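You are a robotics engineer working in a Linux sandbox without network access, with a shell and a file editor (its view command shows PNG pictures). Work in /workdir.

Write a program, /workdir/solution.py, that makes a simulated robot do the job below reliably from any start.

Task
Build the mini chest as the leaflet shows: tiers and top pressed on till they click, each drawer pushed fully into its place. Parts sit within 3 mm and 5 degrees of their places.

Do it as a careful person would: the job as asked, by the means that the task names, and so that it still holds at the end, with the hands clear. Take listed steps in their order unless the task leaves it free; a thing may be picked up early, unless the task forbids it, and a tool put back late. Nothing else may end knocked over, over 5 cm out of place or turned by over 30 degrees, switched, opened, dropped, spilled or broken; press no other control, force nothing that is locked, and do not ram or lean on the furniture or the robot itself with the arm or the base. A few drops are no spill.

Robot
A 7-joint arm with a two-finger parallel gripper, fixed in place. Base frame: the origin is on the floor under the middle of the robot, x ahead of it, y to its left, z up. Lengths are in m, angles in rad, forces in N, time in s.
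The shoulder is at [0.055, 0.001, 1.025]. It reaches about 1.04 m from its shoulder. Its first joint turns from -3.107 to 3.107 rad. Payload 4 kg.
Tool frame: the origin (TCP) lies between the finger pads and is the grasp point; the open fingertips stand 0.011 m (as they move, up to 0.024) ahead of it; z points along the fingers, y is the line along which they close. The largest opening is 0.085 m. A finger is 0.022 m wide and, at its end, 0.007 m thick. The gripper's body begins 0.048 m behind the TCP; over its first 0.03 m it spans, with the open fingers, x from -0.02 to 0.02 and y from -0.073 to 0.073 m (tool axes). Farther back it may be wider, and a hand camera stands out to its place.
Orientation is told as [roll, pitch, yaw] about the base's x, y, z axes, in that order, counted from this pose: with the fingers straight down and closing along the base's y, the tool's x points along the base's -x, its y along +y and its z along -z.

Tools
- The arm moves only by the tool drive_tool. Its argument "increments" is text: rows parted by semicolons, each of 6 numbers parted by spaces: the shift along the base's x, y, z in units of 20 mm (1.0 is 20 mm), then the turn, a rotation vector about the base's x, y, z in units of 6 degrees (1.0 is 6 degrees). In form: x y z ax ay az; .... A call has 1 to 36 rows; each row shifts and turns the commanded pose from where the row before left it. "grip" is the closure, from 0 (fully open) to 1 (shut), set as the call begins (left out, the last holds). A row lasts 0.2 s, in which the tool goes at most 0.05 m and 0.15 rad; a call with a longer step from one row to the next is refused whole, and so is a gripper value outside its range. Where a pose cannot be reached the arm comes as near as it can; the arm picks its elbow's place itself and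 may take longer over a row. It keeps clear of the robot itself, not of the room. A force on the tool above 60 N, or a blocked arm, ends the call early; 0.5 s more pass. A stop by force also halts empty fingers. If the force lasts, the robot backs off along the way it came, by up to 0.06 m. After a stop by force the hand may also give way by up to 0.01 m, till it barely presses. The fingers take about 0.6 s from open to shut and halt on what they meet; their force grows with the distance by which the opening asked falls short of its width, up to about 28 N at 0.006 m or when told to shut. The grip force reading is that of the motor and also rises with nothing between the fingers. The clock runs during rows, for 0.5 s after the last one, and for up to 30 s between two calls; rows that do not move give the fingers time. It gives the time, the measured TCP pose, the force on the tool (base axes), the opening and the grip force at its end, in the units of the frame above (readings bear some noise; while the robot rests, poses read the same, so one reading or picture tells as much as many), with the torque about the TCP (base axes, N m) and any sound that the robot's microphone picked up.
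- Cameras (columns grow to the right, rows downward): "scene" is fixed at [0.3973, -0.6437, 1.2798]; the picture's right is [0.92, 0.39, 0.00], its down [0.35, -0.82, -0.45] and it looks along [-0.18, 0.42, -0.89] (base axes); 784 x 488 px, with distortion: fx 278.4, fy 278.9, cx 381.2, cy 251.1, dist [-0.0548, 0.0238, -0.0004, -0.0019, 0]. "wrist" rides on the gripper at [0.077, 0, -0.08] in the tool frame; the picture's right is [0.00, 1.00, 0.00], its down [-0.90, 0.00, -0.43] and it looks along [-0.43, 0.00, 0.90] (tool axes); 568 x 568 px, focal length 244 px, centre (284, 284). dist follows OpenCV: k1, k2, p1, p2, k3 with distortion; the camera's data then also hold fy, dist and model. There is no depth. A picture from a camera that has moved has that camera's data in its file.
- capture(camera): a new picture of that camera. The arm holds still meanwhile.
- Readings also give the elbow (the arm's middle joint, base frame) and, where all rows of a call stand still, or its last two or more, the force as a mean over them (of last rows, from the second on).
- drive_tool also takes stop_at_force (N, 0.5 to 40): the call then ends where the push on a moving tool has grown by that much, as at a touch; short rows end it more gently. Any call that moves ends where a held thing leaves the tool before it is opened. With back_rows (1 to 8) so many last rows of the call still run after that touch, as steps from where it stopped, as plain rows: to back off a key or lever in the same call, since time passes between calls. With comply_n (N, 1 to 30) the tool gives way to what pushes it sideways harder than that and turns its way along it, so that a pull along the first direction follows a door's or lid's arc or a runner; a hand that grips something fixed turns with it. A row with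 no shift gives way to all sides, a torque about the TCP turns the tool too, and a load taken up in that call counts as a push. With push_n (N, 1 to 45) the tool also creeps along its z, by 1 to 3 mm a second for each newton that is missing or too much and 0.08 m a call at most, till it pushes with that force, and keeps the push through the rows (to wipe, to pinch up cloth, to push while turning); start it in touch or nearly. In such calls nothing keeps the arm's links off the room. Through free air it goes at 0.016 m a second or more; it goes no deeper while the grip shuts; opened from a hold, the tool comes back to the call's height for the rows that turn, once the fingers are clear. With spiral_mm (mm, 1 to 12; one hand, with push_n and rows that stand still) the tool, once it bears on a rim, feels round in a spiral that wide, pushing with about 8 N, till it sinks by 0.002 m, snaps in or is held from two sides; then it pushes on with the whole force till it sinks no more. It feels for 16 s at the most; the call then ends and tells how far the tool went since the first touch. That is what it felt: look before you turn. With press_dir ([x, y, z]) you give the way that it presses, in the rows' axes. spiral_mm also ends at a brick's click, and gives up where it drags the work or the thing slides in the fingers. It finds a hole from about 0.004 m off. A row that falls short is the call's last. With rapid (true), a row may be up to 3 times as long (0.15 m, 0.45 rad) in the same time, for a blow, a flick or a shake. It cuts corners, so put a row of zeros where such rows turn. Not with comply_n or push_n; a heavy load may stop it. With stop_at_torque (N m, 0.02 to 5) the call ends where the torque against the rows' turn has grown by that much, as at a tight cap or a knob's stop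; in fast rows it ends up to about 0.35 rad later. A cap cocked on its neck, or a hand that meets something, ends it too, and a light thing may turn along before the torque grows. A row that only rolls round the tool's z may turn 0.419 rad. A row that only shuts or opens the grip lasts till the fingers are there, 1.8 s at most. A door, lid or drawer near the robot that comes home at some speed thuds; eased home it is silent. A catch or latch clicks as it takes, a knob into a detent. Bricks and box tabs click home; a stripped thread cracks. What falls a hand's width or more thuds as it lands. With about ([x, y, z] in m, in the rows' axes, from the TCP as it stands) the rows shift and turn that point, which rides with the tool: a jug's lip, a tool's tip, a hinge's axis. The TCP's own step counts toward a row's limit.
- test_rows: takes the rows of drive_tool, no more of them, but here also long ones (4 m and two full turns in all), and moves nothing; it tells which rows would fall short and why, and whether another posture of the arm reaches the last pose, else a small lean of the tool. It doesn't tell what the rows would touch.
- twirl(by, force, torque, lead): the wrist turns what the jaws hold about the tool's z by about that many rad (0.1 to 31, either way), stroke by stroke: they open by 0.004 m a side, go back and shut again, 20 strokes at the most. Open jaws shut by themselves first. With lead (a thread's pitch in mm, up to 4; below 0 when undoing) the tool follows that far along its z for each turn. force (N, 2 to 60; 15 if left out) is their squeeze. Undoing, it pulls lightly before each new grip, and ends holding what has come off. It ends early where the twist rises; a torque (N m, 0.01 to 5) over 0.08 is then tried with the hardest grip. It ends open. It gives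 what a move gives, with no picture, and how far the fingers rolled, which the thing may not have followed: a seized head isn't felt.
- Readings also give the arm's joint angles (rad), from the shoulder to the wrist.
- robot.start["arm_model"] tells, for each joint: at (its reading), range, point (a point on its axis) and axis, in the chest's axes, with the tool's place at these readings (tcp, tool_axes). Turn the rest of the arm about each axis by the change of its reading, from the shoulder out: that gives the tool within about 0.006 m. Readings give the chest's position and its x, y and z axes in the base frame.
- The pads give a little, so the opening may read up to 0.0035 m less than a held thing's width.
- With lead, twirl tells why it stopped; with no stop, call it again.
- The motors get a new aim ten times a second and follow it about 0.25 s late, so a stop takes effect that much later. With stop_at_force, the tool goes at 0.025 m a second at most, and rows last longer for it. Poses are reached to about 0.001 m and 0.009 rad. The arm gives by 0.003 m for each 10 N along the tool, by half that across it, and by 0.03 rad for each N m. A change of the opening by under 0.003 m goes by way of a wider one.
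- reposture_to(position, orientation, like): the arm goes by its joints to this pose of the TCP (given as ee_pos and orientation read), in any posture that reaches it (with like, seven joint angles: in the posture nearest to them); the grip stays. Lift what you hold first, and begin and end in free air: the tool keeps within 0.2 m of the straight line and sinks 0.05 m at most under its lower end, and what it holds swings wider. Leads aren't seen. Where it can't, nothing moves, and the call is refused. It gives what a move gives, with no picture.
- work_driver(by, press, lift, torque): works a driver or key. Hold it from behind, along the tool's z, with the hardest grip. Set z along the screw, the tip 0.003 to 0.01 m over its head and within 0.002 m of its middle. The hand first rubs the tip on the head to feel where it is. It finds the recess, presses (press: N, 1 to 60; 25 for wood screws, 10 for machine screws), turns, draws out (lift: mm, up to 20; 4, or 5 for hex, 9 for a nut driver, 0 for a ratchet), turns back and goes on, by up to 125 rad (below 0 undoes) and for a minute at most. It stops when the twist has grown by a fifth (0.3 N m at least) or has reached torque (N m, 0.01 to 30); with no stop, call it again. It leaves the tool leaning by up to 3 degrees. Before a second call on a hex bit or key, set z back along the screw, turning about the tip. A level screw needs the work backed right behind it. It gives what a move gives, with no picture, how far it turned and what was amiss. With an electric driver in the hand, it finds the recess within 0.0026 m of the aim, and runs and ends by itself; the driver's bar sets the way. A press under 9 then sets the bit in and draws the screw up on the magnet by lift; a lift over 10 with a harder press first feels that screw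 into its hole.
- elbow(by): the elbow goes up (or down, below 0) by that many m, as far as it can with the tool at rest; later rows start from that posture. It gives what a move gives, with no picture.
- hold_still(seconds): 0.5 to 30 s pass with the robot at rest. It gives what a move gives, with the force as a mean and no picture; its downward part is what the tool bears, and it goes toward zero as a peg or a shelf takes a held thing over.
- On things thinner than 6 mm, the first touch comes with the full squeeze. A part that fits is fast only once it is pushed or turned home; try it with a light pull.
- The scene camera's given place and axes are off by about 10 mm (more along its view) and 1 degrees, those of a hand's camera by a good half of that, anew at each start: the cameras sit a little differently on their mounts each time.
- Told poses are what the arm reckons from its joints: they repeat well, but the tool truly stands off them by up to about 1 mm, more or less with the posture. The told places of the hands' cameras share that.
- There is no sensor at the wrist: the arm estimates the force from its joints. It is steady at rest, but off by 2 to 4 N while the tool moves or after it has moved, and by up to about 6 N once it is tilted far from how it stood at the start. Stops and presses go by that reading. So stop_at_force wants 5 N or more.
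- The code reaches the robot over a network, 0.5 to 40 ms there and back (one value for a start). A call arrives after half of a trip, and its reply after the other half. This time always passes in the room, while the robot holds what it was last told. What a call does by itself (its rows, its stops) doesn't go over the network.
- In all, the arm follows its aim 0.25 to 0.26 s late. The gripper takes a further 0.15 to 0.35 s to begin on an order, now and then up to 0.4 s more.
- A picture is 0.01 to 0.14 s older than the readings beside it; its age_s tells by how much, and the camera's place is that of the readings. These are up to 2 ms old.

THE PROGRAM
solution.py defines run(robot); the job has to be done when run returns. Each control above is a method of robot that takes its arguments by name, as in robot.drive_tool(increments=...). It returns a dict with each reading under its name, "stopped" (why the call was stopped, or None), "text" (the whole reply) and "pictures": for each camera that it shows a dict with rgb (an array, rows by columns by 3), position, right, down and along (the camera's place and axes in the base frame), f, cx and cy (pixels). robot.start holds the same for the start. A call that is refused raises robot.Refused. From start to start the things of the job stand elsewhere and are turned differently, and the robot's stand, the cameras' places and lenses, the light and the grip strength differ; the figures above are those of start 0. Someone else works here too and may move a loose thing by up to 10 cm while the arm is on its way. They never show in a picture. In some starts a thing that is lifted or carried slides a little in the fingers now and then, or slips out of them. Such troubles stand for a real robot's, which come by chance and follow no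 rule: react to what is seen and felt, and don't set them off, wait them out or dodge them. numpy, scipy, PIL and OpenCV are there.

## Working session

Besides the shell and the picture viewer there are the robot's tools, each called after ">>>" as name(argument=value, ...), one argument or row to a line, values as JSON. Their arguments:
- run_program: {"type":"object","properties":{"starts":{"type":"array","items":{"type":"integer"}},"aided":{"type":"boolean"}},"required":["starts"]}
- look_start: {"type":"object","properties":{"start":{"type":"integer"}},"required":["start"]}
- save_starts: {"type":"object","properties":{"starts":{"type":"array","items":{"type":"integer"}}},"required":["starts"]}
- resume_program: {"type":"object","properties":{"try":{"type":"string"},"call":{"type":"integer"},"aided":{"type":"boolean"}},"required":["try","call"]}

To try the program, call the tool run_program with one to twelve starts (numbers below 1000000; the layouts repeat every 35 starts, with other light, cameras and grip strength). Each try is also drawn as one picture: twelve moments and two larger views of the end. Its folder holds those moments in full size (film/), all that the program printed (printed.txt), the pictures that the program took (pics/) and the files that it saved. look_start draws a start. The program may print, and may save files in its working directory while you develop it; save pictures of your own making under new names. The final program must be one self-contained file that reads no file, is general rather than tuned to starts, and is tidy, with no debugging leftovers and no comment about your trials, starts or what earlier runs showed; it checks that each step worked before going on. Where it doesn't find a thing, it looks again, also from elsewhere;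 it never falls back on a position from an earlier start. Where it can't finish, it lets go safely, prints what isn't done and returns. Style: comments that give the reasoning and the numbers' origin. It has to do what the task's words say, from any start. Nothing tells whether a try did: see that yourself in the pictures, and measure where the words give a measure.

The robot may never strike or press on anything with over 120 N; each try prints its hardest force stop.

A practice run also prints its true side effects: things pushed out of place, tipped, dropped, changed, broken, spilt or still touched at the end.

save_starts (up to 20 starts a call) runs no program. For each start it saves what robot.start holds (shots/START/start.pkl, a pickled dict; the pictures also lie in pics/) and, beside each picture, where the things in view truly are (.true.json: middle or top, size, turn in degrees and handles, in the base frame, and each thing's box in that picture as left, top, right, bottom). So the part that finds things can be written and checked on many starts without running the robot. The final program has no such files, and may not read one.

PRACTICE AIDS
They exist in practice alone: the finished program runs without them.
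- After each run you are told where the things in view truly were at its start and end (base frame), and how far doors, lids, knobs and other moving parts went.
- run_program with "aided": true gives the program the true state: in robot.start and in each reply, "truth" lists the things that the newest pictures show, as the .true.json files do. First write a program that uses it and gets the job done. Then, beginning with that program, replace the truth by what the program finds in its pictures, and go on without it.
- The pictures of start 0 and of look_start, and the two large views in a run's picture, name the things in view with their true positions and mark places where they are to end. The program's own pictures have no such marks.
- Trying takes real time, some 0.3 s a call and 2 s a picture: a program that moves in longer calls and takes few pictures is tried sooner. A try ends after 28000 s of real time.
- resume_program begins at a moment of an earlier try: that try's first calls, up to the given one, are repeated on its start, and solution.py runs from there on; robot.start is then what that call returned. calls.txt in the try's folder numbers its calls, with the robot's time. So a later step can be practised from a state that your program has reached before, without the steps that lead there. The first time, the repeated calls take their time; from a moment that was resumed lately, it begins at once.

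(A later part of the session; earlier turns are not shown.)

```bash
cd /workdir && cat src/e_job.py | head -420
```

```text
# ---------------------------------------------------------------------------
# The job
# ---------------------------------------------------------------------------

HOVER = 55 * MM      # above a grip: the fingertips clear the parts, and the camera sees them well
STAGING = 15 * MM    # between a drawer and the chest's face while it is lined up
INSERTION = 50 * MM  # more than half a drawer, so that it stays when let go
TOUCH = 9            # N; well above the force reading's drift
PUSH_LEAN = 30 * DEG  # keeps the hand's body off the chest while the fingertips are at its face
JOINTS = len(LEAFLET) + 1
# How far a view may correct the chest's pose: a clear one, and one in which a held part hides most of it.
CHEST_SEEN, CHEST_HIDDEN = spread(1.5, 1.2, 1.2, 0.15, 0.15, 0.4), spread(0.5, 0.5, 0.4, 0.1, 0.1, 0.2)


def backed_off(tool, distance):
    return within_reach(tool @ shift(z=-distance))


def looking_at(point, heading, lean, distance, aside=0.0):
    """The tool pose that has the point in the middle of what the fingers leave of the picture."""
    return within_reach(shift(*point) @ pointing(heading, lean) @ shift(-77 * MM, aside, 80 * MM - distance))


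def drawn_out(home, gap):
    """A drawer's pose in line with its bay, its back `gap` before the face, midway between floor and rail."""
    return shift(home[0, 3], -HALF_DEPTH - gap - DRAWER_HALF, home[2, 3] + 1 * MM)


class Builder:
    def __init__(self, robot):
        self.robot, self.arm = robot, Arm(robot)
        self.bench = None
        self.chance = np.random.default_rng(0)  # lets a second attempt differ from the first
        self.grips = {kind: grips_for(kind) for kind in ("tier", "top", "drawer")}
        self.held = self.grip = self.in_hand = None  # the part, the grip, the part's pose in tool axes
        self.snaps_before = 0  # the clicks heard up to the last finished joint

    # -- moving about --

    @property
    def body(self):
        """The hand with its load, as points in tool axes."""
        if self.held:
            return np.r_[self.grip.skin, apply(self.in_hand, self.held.shape.skin)]
        return hand_skin(MAX_GAP)

    def way_to(self, goal, then=()):
        """A route to the goal from which the poses `then` are in reach too, or None."""
        for turn_by in self.arm.turns_to(goal):
            if self.bench:
                way = self.bench.route(self.arm.tool, goal, turn_by, self.body, bool(self.held))
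            else:
                way = [within_reach(T) for T in sweep(self.arm.tool, goal, turn_by, arc(self.arm.tool, goal))]
            if self.arm.can_follow(way, then):
                return way
        return None

    def travel(self, goal, then=(), opening=None):
        way = self.way_to(goal, then)
        if way is None:
            raise Trouble("the arm finds no way there")
        self.go(*way, opening=opening, rest=2)

    def go(self, *path, **options):
        """A move on which nothing should be met."""
        stopped = self.move(*path, **options)
        if stopped or self.arm.miss(path[-1]) > 8 * MM:
            self.arm.jolted = True
            raise Trouble(f"a move fell short ({stopped})")

    def move(self, *path, **options):
        stopped = self.arm.move(*path, **options)
        self.check_hold()
        return stopped

    def check_hold(self):
        # The pads give by up to 3.5 mm; shut on nothing, the fingers read zero.
        if self.held and self.arm.gap < max(self.grip.width - 6 * MM, 0.8 * MM):
            part, self.held = self.held, None
            part.pose, part.fallen = level_at(self.arm.tool @ self.in_hand, self.bench.level), True
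            raise Trouble(f"the {part} slipped out of the fingers")

    def straighten(self):
        """Rows cannot undo a contorted posture. The joints can, high up and in front of the board.

        With the fingers leaning outwards the wrist is nearly straight, so it flips with little swing.
        """
        free = shift(*SHOULDER[:2], self.bench.level + 0.35) @ turn("z", bearing_of(self.bench.jig)) @ shift(0.43)
        tool = self.arm.tool
        self.arm.move(within_reach(raised(tool, free[2, 3] - tool[2, 3])), rest=0)
        for lean in np.array([30, 40, 35, 50]) * DEG:
            outwards = free @ turn("y", -lean)
            self.arm.move(outwards @ pointing(np.pi + twist_of(tool)))
            if self.arm.miss(free) < 0.05 and self.arm.reposture(outwards @ pointing(np.pi)):
                return

    def look(self, wanted=None):
        view = self.arm.view()
        self.bench.update(view, wanted)
        return view

    # -- finding things --

    def find_plinth(self):
        """Looks where the pictures so far have most blue, then beside it, then all around.

        What stands around the robot is unknown, so the last looks are taken from high up.
        """
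        picture = self.robot.start["pictures"]["scene"]
        grid = level_grid(SHOULDER, 0.9, 0.01)
        in_range = np.abs(np.linalg.norm(grid - SHOULDER[:2], axis=2) - 0.6) < 0.25
        blue = blue_in(View(picture, camera_pose(picture)), grid)
        for aside, distance in ((0, 0.4), (0, 0.37), (15, 0.37), (-15, 0.37), (70, 0.55), (-70, 0.55), (0, 0.4)):
            x, y = grid[np.unravel_index((blue * in_range).argmax(), blue.shape)] - SHOULDER[:2]
            bearing = np.arctan2(y, x) + (aside + self.chance.uniform(-3, 3)) * DEG
            point = np.r_[SHOULDER[:2] + 0.57 * np.array([np.cos(bearing), np.sin(bearing)]), TABLE_HEIGHT]
            try:
                self.travel(looking_at(point, bearing + np.pi, 0, distance), opening=MAX_GAP)
            except Trouble:
                continue
            view = self.arm.view()
            blue += blue_in(view, grid)
            found = plinth_in(view, [guess for height in TABLE_HEIGHT + np.array([0, -0.03, 0.03])
                                     for guess in footprints(view, PLINTH, "white", height, 5)])
            if found.quality > GOOD_FIT and found.visible > 0.8:
                return view, level_at(found.pose, found.pose[2, 3])
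        raise Trouble("the plinth is nowhere to be seen")

    def calibrate(self):
        """The camera is up to a centimetre off its told place; five views of the plinth tell where it is.

        They differ in heading, lean, distance and place in the picture, as otherwise an
        error of the mount could pass for one of the plinth.
        """
        self.bench = self.arm.balance = None
        first, plinth = self.find_plinth()
        self.bench, self.arm.balance = Bench(plinth), first.balance
        if self.arm.contorted:
            self.straighten()
        views = [first]
        for heading, lean, distance, aside in ((-70, 0, 0.19, 0.11), (0, -25, 0.22, 0),
                                               (70, 0, 0.19, -0.11), (150, 25, 0.2, 0)):
            heading = bearing_of(plinth) + np.pi + (heading + self.chance.uniform(-10, 10)) * DEG
            self.travel(looking_at(plinth[:3, 3], heading, lean * DEG, distance, aside))
            views.append(self.arm.view())
        fits = [plinth_in(view, [plinth, *footprints(view, PLINTH, "white", plinth[2, 3], 3)]) for view in views]
        if min(found.quality for found in fits) < GOOD_FIT - 0.1:
            raise Trouble("the plinth does not show well enough to calibrate the camera")
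        poses = [found.pose for found in fits]
        mount, plinth, miss = calibrate(views, poses, self.arm.mount, plinth)
        if miss > 0.5:
            raise Trouble("the views of the plinth do not agree")
        self.arm.mount, self.bench = mount, Bench(plinth)
        sheet = leaflet_in(views, plinth)
        if sheet is not None:
            self.bench.leaflet = (sheet, SHEET_BOX)
        for view in views:
            self.bench.update(view)

    def look_down(self, x, y, height, heading=0.0):
        """A look at a point of the board, if the arm gets there."""
        jig = self.bench.jig
        goal = looking_at(apply(jig, np.array([x, y, 0])), heading_of(jig) - np.pi / 2 + heading, 0, height)
        way = self.way_to(goal)
        if way:
            self.go(*way, opening=MAX_GAP, rest=2)
            self.look()

    def survey(self):
        """Looks until all loose parts are known: where each was last, along the board, then from aside."""
        for part in self.bench.loose:
            if not part.sure and part.pose is not None:
                self.look_down(*apply(inverse(self.bench.jig), part.pose[:3, 3])[:2], 0.3)
        looks = [(x, -0.04, 0.33, np.pi / 2) for x in (0.32, 0.1, -0.14, -0.36)]
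        looks += [(x, y, 0.27) for y, side in ((0.07, 1), (-0.15, -1)) for x in side * np.linspace(-0.4, 0.4, 4)]
        while not all(part.sure for part in self.bench.loose):
            if not looks:
                for part in self.bench.loose:
                    if not part.sure:  # it shows poorly, or it has been knocked over
                        part.misses, part.fallen = part.misses + 1, True
                return
            self.look_down(*looks.pop(0))

    # -- taking and putting down --

    def ranked(self, part, T, grips):
        """Those of the grips that reach the part at pose T and leave room, as (cost, grip), best first."""
        things, ranks = self.bench.things(part), []
        for grip in grips:
            tool = T @ grip.pose
            if in_reach(tool) and tool[2, 2] < -np.cos(65 * DEG):
                hand = apply(tool, grip.skin)
                room = clearance(hand, things)
                if room > 3 * MM and clearance(hand, self.bench.ground()) > MM:
                    stretch = max(0, np.linalg.norm(wrist_of(tool)) - 0.675)
                    strain = max(0, abs(twist_of(tool)) - 150 * DEG)
                    lean = max(abs(grip.lean), np.arccos(min(-tool[2, 2], 1)))
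                    ranks.append((lean + 10 * stretch + strain + 50 * max(0, 10 * MM - room)
                                  + 0.3 * (not grip.final) + 0.5 * grip.failures, grip))
        return sorted(ranks, key=lambda entry: entry[0])

    def choices(self, parts, grips):
        ranks = [(cost, part, grip) for part in parts if part.sure
                 for cost, grip in self.ranked(part, part.pose, grips)]
        return [(part, grip) for _, part, grip in sorted(ranks, key=lambda entry: entry[0])]

    def approach(self, part, grip):
        tool = part.pose @ grip.pose
        return self.way_to(within_reach(raised(tool, HOVER)), [tool])

    def take(self, part, grip, way):
        """Follows the way to above the part, measures it from there and grips it."""
        grip.failures += 1  # taken back once it holds; a grip that fails gives way to another
        self.go(*way, opening=MAX_GAP, rest=2)
        expected, part.sharpness = part.pose, 0.0
        if self.look(part) is not part.seen_in or not part.sure:
            part.misses, part.sure = part.misses + 1, False
            raise Trouble(f"the {part} does not show where it was")
        if part.kind == "top" and expected[:3, 0] @ part.pose[:3, 0] < 0:
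            part.pose = part.pose @ HALF_TURN
        moved = offset(expected, part.pose)
        if np.linalg.norm(moved[:3]) > 15 * MM or np.linalg.norm(moved[3:]) > 12 * DEG \
                or not self.ranked(part, part.pose, [grip]):
            raise Trouble(f"the {part} lies otherwise than it seemed")
        tool = part.pose @ grip.pose
        ready = backed_off(tool, 45 * MM)
        self.go(ready, opening=grip.opening, rest=3)
        self.move(tool, stop_at_force=TOUCH)
        if self.arm.miss(tool) > 4 * MM:
            self.arm.move(ready)
            raise Trouble(f"the fingers met something on the way to the {part}")
        self.arm.set_fingers(0)
        if not max(grip.width - 5 * MM, 0.8 * MM) < self.arm.gap < grip.width + 3 * MM:
            self.arm.set_fingers(grip.opening)
            self.arm.move(ready)
            raise Trouble(f"the fingers did not close on the {part}")
        self.held, self.grip, self.in_hand = part, grip, inverse(self.arm.tool) @ part.pose
        part.sure = False
        grip.failures -= 1
        if part.kind == "drawer" and clearance(apply(part.pose, part.shape.skin), self.bench.tall()[1:]) < -2 * MM:
            # Lifted while it sticks in a bay, a drawer would tip the chest.
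            self.move(shift(*-(self.depth_in_bay() + 5 * MM) * part.pose[:3, 1]) @ tool, stop_at_force=TOUCH)

    def carrying(self, T):
        """The tool pose that has the held part at T."""
        return T @ inverse(self.in_hand)

    def find_held(self, view):
        """The part in the fingers, where it may have slid down and swung about their closing line."""
        shape, expected, pinch = self.held.shape, view.tool @ self.in_hand, view.tool @ self.grip.pinch
        found = fit(view, shape, expected, CLOSE)
        if found.quality < SURE_FIT:
            across = np.abs(self.grip.pose[:3, 1])
            play = np.r_[(9 - 7.5 * across) * MM, (1.5 + 8.5 * across) * DEG]
            swings = [pinch @ turn("y", swing) @ inverse(pinch) for swing in np.arange(-100, 101, 20) * DEG]
            fits = [fit(view, shape, raised(swing @ expected, -8 * MM), play) for swing in swings]
            found = max(found, *fits, key=lambda found: support(view, shape, found.pose))
        # The grip that builds a drawer in also has its knob right under the camera.
        return right_way_round(view, self.held, found) if self.held.kind == "drawer" and self.grip.final else found

    def measure_held(self, must_show=True):
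        """A small slide in the fingers is allowed for; a large one makes another grip of it. Returns the view."""
        view = self.arm.view()
        found = self.find_held(view)
        if found.quality > GOOD_FIT:
            self.in_hand = inverse(view.tool) @ found.pose
        elif must_show:
            raise Trouble(f"the {self.held} does not show in the fingers")
        slide = offset(self.grip.pose, inverse(self.in_hand))
        if np.linalg.norm(slide[:3]) > 9 * MM or np.linalg.norm(slide[3:]) > 6 * DEG:
            self.grip = copy.copy(self.grip)
            self.grip.pose = inverse(self.in_hand)
            raise Trouble(f"the {self.held} does not sit in the fingers as it was taken")
        return view

    def let_go(self):
        part, self.held = self.held, None
        self.arm.set_fingers(self.grip.opening)
        return part

    def put_down(self, spots):
        """Sets the held part down on the spot with the shortest way; if there is none, right below."""
        ways = [(self.way_to(within_reach(raised(self.carrying(spot), 45 * MM)), [self.carrying(spot)]), spot)
                for spot in spots]
        ways = [(way, spot) for way, spot in ways if way]
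        if ways:
            way, spot = min(ways, key=lambda entry: len(entry[0]))
            self.go(*way, rest=2)
            self.measure_held(must_show=False)
        else:
            spot = self.arm.tool @ self.in_hand
            spot = raised(spot, self.bench.level - apply(spot, self.held.shape.tips)[:, 2].min())
        tool = self.carrying(spot)
        self.move(raised(tool, 20 * MM), raised(tool, -0.5 * MM), stop_at_force=6)
        part = self.let_go()
        part.pose, part.sure, part.sharpness = spot, True, 0.0
        self.go(backed_off(self.arm.tool, 45 * MM))

    def spots_for(self, part, spots, *grip_sets, most_twist=np.pi):
        """A few of the spots, well apart, at which a grip of each set reaches the part."""
        def reached(spot, grips):
            return any(abs(twist_of(spot @ grip.pose)) <= most_twist and self.ranked(part, spot, [grip])
                       for grip in grips)

        chosen = []
        for spot in spots:
            apart = all(np.linalg.norm(offset(other, spot) * (1, 1, 0, 0, 0, 0.08)) > 0.1 for other in chosen)
            if apart and all(reached(spot, grips) for grips in grip_sets):
                chosen.append(spot)
                if len(chosen) == 4:
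                    break
        return chosen

    def relocate(self, parts, finals):
        """Moves one of the parts to a place where one of the grips `finals` can take it.

        One that lies upside down only gets as far as onto its end.
        """
        grips = self.grips[parts[0].kind]
        shunned = [(self.bench.jig, LANES)] * (parts[0].kind == "drawer")
        free = {part: self.bench.spots(part, shunned) for part in parts if part.sure}
        for part, grip in self.choices(parts, grips)[:25]:
            if abs(grip.lean) < 90 * DEG:
                spots = self.spots_for(part, free[part], [grip], finals, most_twist=165 * DEG)
            else:
                on_end = stance(part.shape, np.array([0, -1, 0]))
                spots = self.spots_for(part, [spot @ on_end for spot in free[part]], [grip], grips)
            way = spots and self.approach(part, grip)
            if way:
                self.take(part, grip, way)
                self.put_down(spots)
                return
        for part in parts:
            part.sure = False
        raise Trouble(f"no grip reaches the {parts[0]}")

    def final_grips(self, kind, places):
        """The grips that can hold such a part at all the poses `places` at the chest."""
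        fixtures = self.bench.ground() + self.bench.fixtures()
        rooms = {grip: min(clearance(apply(T @ grip.pose, grip.skin), fixtures) for T in places)
                 for grip in self.grips[kind] if grip.final and all(in_reach(T @ grip.pose) for T in places)}
        least = 4 * MM if max(rooms.values(), default=0) > 4 * MM else 1.5 * MM
        return [grip for grip, room in rooms.items() if room > least]

    def fetch(self, parts, places):
        """Takes one of these like parts with a grip that also serves at the poses `places`."""
        finals = self.final_grips(parts[0].kind, places)
        for _ in range(3):
            if not any(part.sure for part in parts):
                raise Trouble(f"no {parts[0]} is to be seen")
            for part, grip in self.choices(parts, finals):
                if grip not in finals:
                    continue
                if not self.way_to(places[0] @ grip.pose, [T @ grip.pose for T in places[1:]]):
                    finals.remove(grip)
                    continue
                way = self.approach(part, grip)
                if way:
                    return self.take(part, grip, way)
            if not finals:
                break
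            self.relocate(parts, finals)
        raise Trouble(f"the {parts[0]} cannot be taken so that it can be built in")

    # -- tiers and top --

    def before_chest(self, view):
        """What hides some of the chest in this view."""
        others = [(part.shape.solid, self.bench.chest @ home) for part, home in self.bench.drawers]
        others += [(JIG.solid, self.bench.jig), *self.bench.hiders()[1:]]
        if self.held:
            others.append((self.held.shape.solid, view.tool @ self.in_hand))
        return others

    def track_chest(self, view, scatter):
        """The plinth has play in its jig, and the arm's own error differs with its posture."""
        found = fit(view, self.bench.built, self.bench.chest, scatter, self.before_chest(view))
        # The hand shades the chest, and this near its known pose a weak fit is a true one too.
        if found.quality > GOOD_FIT - 0.1:
            self.bench.chest = found.pose
        return found

    def look_past_held(self, tool):
        """From this pose the held part hides the chest, so the hand draws back to show its top."""
        heading = heading_of(tool)
        back = np.array([np.cos(heading), np.sin(heading), 0])
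        # From 110 mm off the chest's middle, the camera sees about half of that top.
        distance = max(0, 110 * MM + (tool @ self.arm.mount - self.bench.chest)[:3, 3] @ back)
        way = self.way_to(within_reach(self.bench.lifted_clear(shift(*distance * back) @ tool, self.body)))
        if way:
            self.go(*way, rest=2)
            self.track_chest(self.measure_held(), CHEST_SEEN)

    def click_on(self):
        """Lines the held part up with the pegs, lowers it onto them and presses till it clicks."""
        def tool(height, aside=np.eye(4)):
            return self.carrying(self.bench.seat @ aside @ shift(z=height))

        snaps = self.arm.snaps
        # The holes leave the pegs less than a millimetre, so later tries feel around by that much.
        for x, y in ((0, 0), (0, 0), (1, 0), (-1, 0), (0, 1), (0, -1)):
            aside = shift(x * MM, y * MM)
            self.look_past_held(tool(PEG_HEIGHT + 25 * MM))
            self.travel(tool(PEG_HEIGHT + 12 * MM), [tool(0)])
            self.track_chest(self.measure_held(), CHEST_HIDDEN)
            # On the pegs the part comes to rest 1 mm high, and some 5 N take it the rest of the way.
            for height in (PEG_HEIGHT + 6 * MM, PEG_HEIGHT + 2 * MM, 1 * MM):
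                self.move(tool(height, aside), step=4 * MM)
            if self.arm.miss(tool(1 * MM, aside)) < 2.5 * MM:
                for depth in (6 * MM, 10 * MM):
                    if self.arm.snaps == snaps:
                        self.arm.press(depth)
            if self.arm.snaps > snaps:
                return
            self.move(raised(self.arm.tool, 20 * MM))
        raise Trouble(f"the {self.held} does not click on")

    def stack(self, kind, colour):
        def fell_home():
            """A part that slips right above the pegs may click on by itself, and must not be lifted then."""
```

```bash
cd /workdir && sed -n 420,680p src/e_job.py
```

```text
            """A part that slips right above the pegs may click on by itself, and must not be lifted then."""
            return self.arm.snaps > self.snaps_before and np.linalg.norm((part.pose - bench.seat)[:3, 3]) < 5 * MM

        bench = self.bench
        part = next(part for part in bench.loose if (part.kind, part.colour) == (kind, colour))
        if not (part.sure and fell_home()):
            self.fetch([part], [raised(bench.seat, PEG_HEIGHT + gap) for gap in (12 * MM, 0)])
            if not fell_home():
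                self.click_on()
            self.let_go()
            self.arm.move(backed_off(self.arm.tool, 45 * MM))
        self.snaps_before = self.arm.snaps
        bench.loose.remove(part)
        bench.built = bench.built.joined(part.shape, np.array([0, 0, bench.height]))
        bench.height += TIER_HEIGHT

    # -- drawers --

    def look_at_chest(self):
        """From the front and above, the hand leaning as it does with a drawer."""
        chest = self.bench.chest
        self.travel(within_reach(chest @ shift(0, -0.1, 0.2) @ pointing(np.pi / 2, 22 * DEG)), opening=MAX_GAP)
        view = self.look()
        found = self.track_chest(view, CHEST_SEEN)
        # Where the chest is not, its edges find a quality under 0.2. While a fallen part
        # covers most of it, the question stays open.
        self.arm.jolted = found.quality < 0.25
        if self.arm.jolted and found.visible > 0.35:
            raise Trouble("the chest no longer stands in its jig")
        return view

    def clear_lane(self, home, colour):
        """Moves aside what lies in the way to this bay, and returns the drawers to choose from.

        A drawer that belongs in the bay may stay, and is then the only choice.
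        """
        lane = LANES * (0.6, 1, 1) + home[:3, 3] * (1, 0, 1) - (0, 0, 8 * MM)
        for _ in range(len(self.bench.loose) + 1):
            inside = [part for part in self.bench.placed()
                      if clearance(apply(part.pose, part.shape.skin), [(self.bench.chest, lane)]) < 0]
            wrong = [part for part in inside if part.colour != colour]
            if not wrong and len(inside) < 2:
                return inside or [part for part in self.bench.loose if part.colour == colour]
            finals = [grip for grip in self.grips["drawer"] if grip.final and grip.lean > 20 * DEG]
            self.relocate(wrong or inside, finals)
        raise Trouble("the way to the bay stays blocked")

    def depth_in_bay(self):
        """How far the back of the held drawer is behind the chest's face."""
        drawer = inverse(self.bench.chest) @ self.arm.tool @ self.in_hand
        return apply(drawer, np.array([0, DRAWER_HALF, 15 * MM]))[1] + HALF_DEPTH

    def chest_tilt(self, view):
        """How far the chest is tipped back over its hind edge."""
        def match(tilt):
            T = self.bench.chest @ shift(y=HALF_DEPTH) @ turn("x", -tilt) @ shift(y=-HALF_DEPTH)
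            merits = Edges(view, self.bench.built, T, self.before_chest(view), 3).nearest(1.5)[1]
            # An edge counts by what it has over chance. Where hardly any show, upright is likelier.
            return (merits - 0.3).sum() - tilt / DEG

        return max(np.arange(0, 6, 0.25) * DEG, key=match)

    def withdraw(self, distance):
        self.arm.move(shift(*-distance * self.bench.chest[:3, 1]) @ self.arm.tool, step=10 * MM)

    def enter(self, home):
        """Lines the held drawer up with its bay and puts it half in."""
        def tool(gap, aside=np.eye(4)):
            return self.carrying(self.bench.chest @ aside @ drawn_out(home, gap))

        self.travel(raised(tool(STAGING), 20 * MM), [tool(STAGING), tool(-INSERTION)])
        self.go(tool(STAGING), stop_at_force=TOUCH)
        # Rounded edges guide a drawer in from about 1.5 mm off, so later tries feel around by that much.
        for x, z in ((0, 0), (0, 0), (1.5, 0), (-1.5, 0), (0, 1.5), (0, -1.5)):
            aside = shift(x * MM, 0, z * MM)
            self.track_chest(self.measure_held(), CHEST_HIDDEN)
            if not self.arm.can_follow([tool(STAGING)], [tool(-INSERTION)]):
                raise Trouble(f"the arm cannot line the {self.held} up with its bay")
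            for gap in (9, 6, 3):
                self.move(tool(gap * MM, aside), step=10 * MM)
            # A drawer that misses may tip the chest before it is felt, so a picture has to tell.
            stopped = self.move(tool(-6 * MM, aside), stop_at_force=6, step=2 * MM)
            if not stopped and self.chest_tilt(self.arm.view()) * (home[2, 3] + 15 * MM) < 2.5 * MM:
                self.move(tool(-INSERTION, aside), stop_at_force=TOUCH, step=5 * MM)
                if self.arm.miss(tool(-INSERTION, aside)) < 6 * MM:
                    return
            self.withdraw(self.depth_in_bay() + STAGING)
        raise Trouble(f"the {self.held} does not go into its bay")

    def insert(self, home, colour):
        bench = self.bench
        parts = self.clear_lane(home, colour)
        self.fetch(parts, [bench.chest @ drawn_out(home, gap) for gap in (STAGING, -INSERTION)])
        part = self.held
        try:
            self.enter(home)
        except Trouble:
            # Whatever comes next starts upwards, so the hand first has to come out of the bay.
            there = offset(bench.chest @ home, self.arm.tool @ self.in_hand)
            depth = self.depth_in_bay()
            if np.abs(there[[0, 2]]).max() > 10 * MM or depth < 0:
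                raise
            self.withdraw(depth + STAGING)
            if self.held:
                raise
        bench.loose.remove(part)
        bench.drawers.append((part, home))
        part.lean = self.grip.lean
        if self.held:
            self.let_go()
            self.push_home(home, home[1, 3] - drawn_out(home, -INSERTION)[1, 3], 1.5 * MM)

    def fingertip_at(self, point, lean=PUSH_LEAN):
        """The tool pose that has the leading edge of the shut fingers at this point of the chest."""
        return self.bench.chest @ shift(*point) @ pointing(np.pi / 2, lean) @ shift(11 * MM, 0, -tip_ahead(0))

    def before_knob(self, home, distance):
        return self.fingertip_at(home[:3, 3] + KNOB - (0, distance, 0), self.bench.drawer_at(home).lean)

    def push_home(self, home, out, beyond):
        """Pushes the knob with shut fingers, from `out` before its place to `beyond` it.

        Returns how far before that place the fingers have ended.
        """
        self.go(self.before_knob(home, out + 8 * MM), stop_at_force=TOUCH, step=5 * MM)
        self.arm.set_fingers(0)
        if not self.move(self.before_knob(home, 4 * MM), stop_at_force=TOUCH, step=5 * MM):
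            self.move(self.before_knob(home, -beyond), stop_at_force=6, step=1.5 * MM)
        short = (self.before_knob(home, 0) - self.arm.tool)[:3, 3] @ self.bench.chest[:3, 1]
        self.withdraw(20 * MM)
        return short

    def standing_out(self, view, part, home):
        """How far a drawer stands out of its place; infinite if its edges do not show."""
        chest = self.bench.chest
        others = [(self.bench.built.solid, chest)]
        fits = [fit(view, part.shape, chest @ home @ shift(y=-out), spread(0.7, 4, 0.7, 0.5, 0.5, 0.5), others)
                for out in np.array([0, 10, 20, 30, 40]) * MM]
        found = max(fits, key=lambda found: found.quality)
        # Most of a drawer lies in its bay's shade: a true fit has 0.5 or more, a false one a third at most.
        return -offset(chest @ home, found.pose)[1] if found.quality > GOOD_FIT - 0.05 else np.inf

    def close(self, home, view):
        """Checks in the view that the drawer is home, and pushes again if not. Returns the last view."""
        bench = self.bench
        part, felt = bench.drawer_at(home), np.inf
        # The picture tells a drawer's depth to about 1.5 mm; the job allows 3.
        for allowed, beyond in ((2 * MM, 2.5 * MM), (2 * MM, 3.5 * MM), (3 * MM, None)):
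            faces = view.of_upright_faces()
            if filling(faces, part.shape, bench.chest @ home, [(bench.built.solid, bench.chest)]) < 0.5:
                bench.drawers = [entry for entry in bench.drawers if entry[0] is not part]
                bench.loose.append(part)
                raise Trouble(f"the {part} is not in its bay")
            out = self.standing_out(faces, part, home)
            # Where the picture cannot tell, the end of the last push does.
            if (out if out < np.inf else felt) < allowed:
                return view
            if beyond:
                # Much more than half out, a drawer would have tipped from its bay.
                out = min(out + 4 * MM, INSERTION + 5 * MM)
                self.travel(raised(self.before_knob(home, out + 8 * MM), 25 * MM), opening=0)
                felt = self.push_home(home, out, beyond)
                view = self.look_at_chest()
        raise Trouble(f"the {part} does not go fully home")

    def fill(self, home, colour):
        if not self.bench.drawer_at(home):
            self.insert(home, colour)
        self.close(home, self.look_at_chest())

    def finish(self):
        """Presses again where a joint may have let go, then checks all drawers once more.

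        A joint clicks only when its own part is pressed: the top on its divider, a tier
        through the knob of a drawer.
        """
        bench = self.bench
        for _, home, colour in BAYS:
            if not bench.drawer_at(home):
                self.fill(home, colour)
        # Where the fingers' leading edge is when their slanted end touches.
        points = [np.array([0, 15 * MM, bench.built.bounds[1, 2] + 11 * MM])]
        points += [home[:3, 3] + KNOB + (0, 7 * MM, 10 * MM) for _, home, _ in BAYS[::-2]]
        for point in points:
            if self.arm.snaps - self.arm.pops < JOINTS:
                before = self.fingertip_at(np.array([point[0], -80 * MM, point[2] + 5 * MM]))
                self.travel(before, opening=0)
                self.go(self.fingertip_at(point + (0, 0, 5 * MM)), self.fingertip_at(point), step=10 * MM)
                self.arm.press(5 * MM)
                self.go(self.fingertip_at(point + (0, 0, 5 * MM)), before, step=10 * MM)
        view = self.look_at_chest()
        for _, home, _ in BAYS:
            view = self.close(home, view)
        if self.arm.snaps - self.arm.pops < JOINTS:
            raise Trouble("a joint was heard to let go and does not click again")

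    # -- the whole --

    def set_aside(self):
        """Sets the held part down upright; if it has swung too far for that, on the face that hangs lowest."""
        with contextlib.suppress(Trouble):
            self.measure_held()
        part = self.held
        part.pose = self.arm.tool @ self.in_hand
        upright, tipped = self.bench.spots(part), stance(part.shape, part.pose[2, :3])
        self.put_down(self.spots_for(part, upright, [self.grip])
                      or self.spots_for(part, [spot @ tipped for spot in upright], [self.grip], self.grips[part.kind]))

    def recover(self, thorough):
        """Puts down what the hand holds, finds what is lost, and if `thorough` sees all parts anew."""
        if self.held:
            self.grip.failures += 1
            self.set_aside()
        if self.arm.contorted:
            self.straighten()
        if thorough:
            for part in self.bench.loose:
                part.sure = False
        self.survey()
        if self.arm.jolted:
            self.look_at_chest()

    def persist(self, name, step, *arguments):
        for attempt in range(12):
            try:
                if self.bench and step != self.calibrate:
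                    self.recover(thorough=attempt % 4 == 3)
                step(*arguments)
                return True
            except (Trouble, self.robot.Refused) as trouble:
                print(f"{name}: {trouble}")
        return False

    def stand_clear(self):
        """Sets down what the hand still holds, and lifts the hand away."""
        with contextlib.suppress(Trouble, self.robot.Refused):
            if self.held:
                self.set_aside()
        with contextlib.suppress(Trouble, self.robot.Refused):
            if self.held:
                self.put_down([])
        self.arm.move(within_reach(raised(self.arm.tool, 80 * MM)), stop_at_force=TOUCH)

    def build(self):
        steps = [("finding the plinth", self.calibrate)]
        steps += [(f"{row[0]} tier", self.stack, "tier", row[0]) for row in LEAFLET]
        steps += [("top", self.stack, "top", "white"), ("look at the chest", self.look_at_chest)]
        steps += [(name, self.fill, home, colour) for name, home, colour in BAYS]
        steps.append(("last check", self.finish))
        while steps and self.persist(*steps[0]):
            steps.pop(0)
        self.stand_clear()
        print("Not done: " + ", ".join(name for name, *_ in steps) if steps else "The chest is built.")


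def run(robot):
    Builder(robot).build()
```

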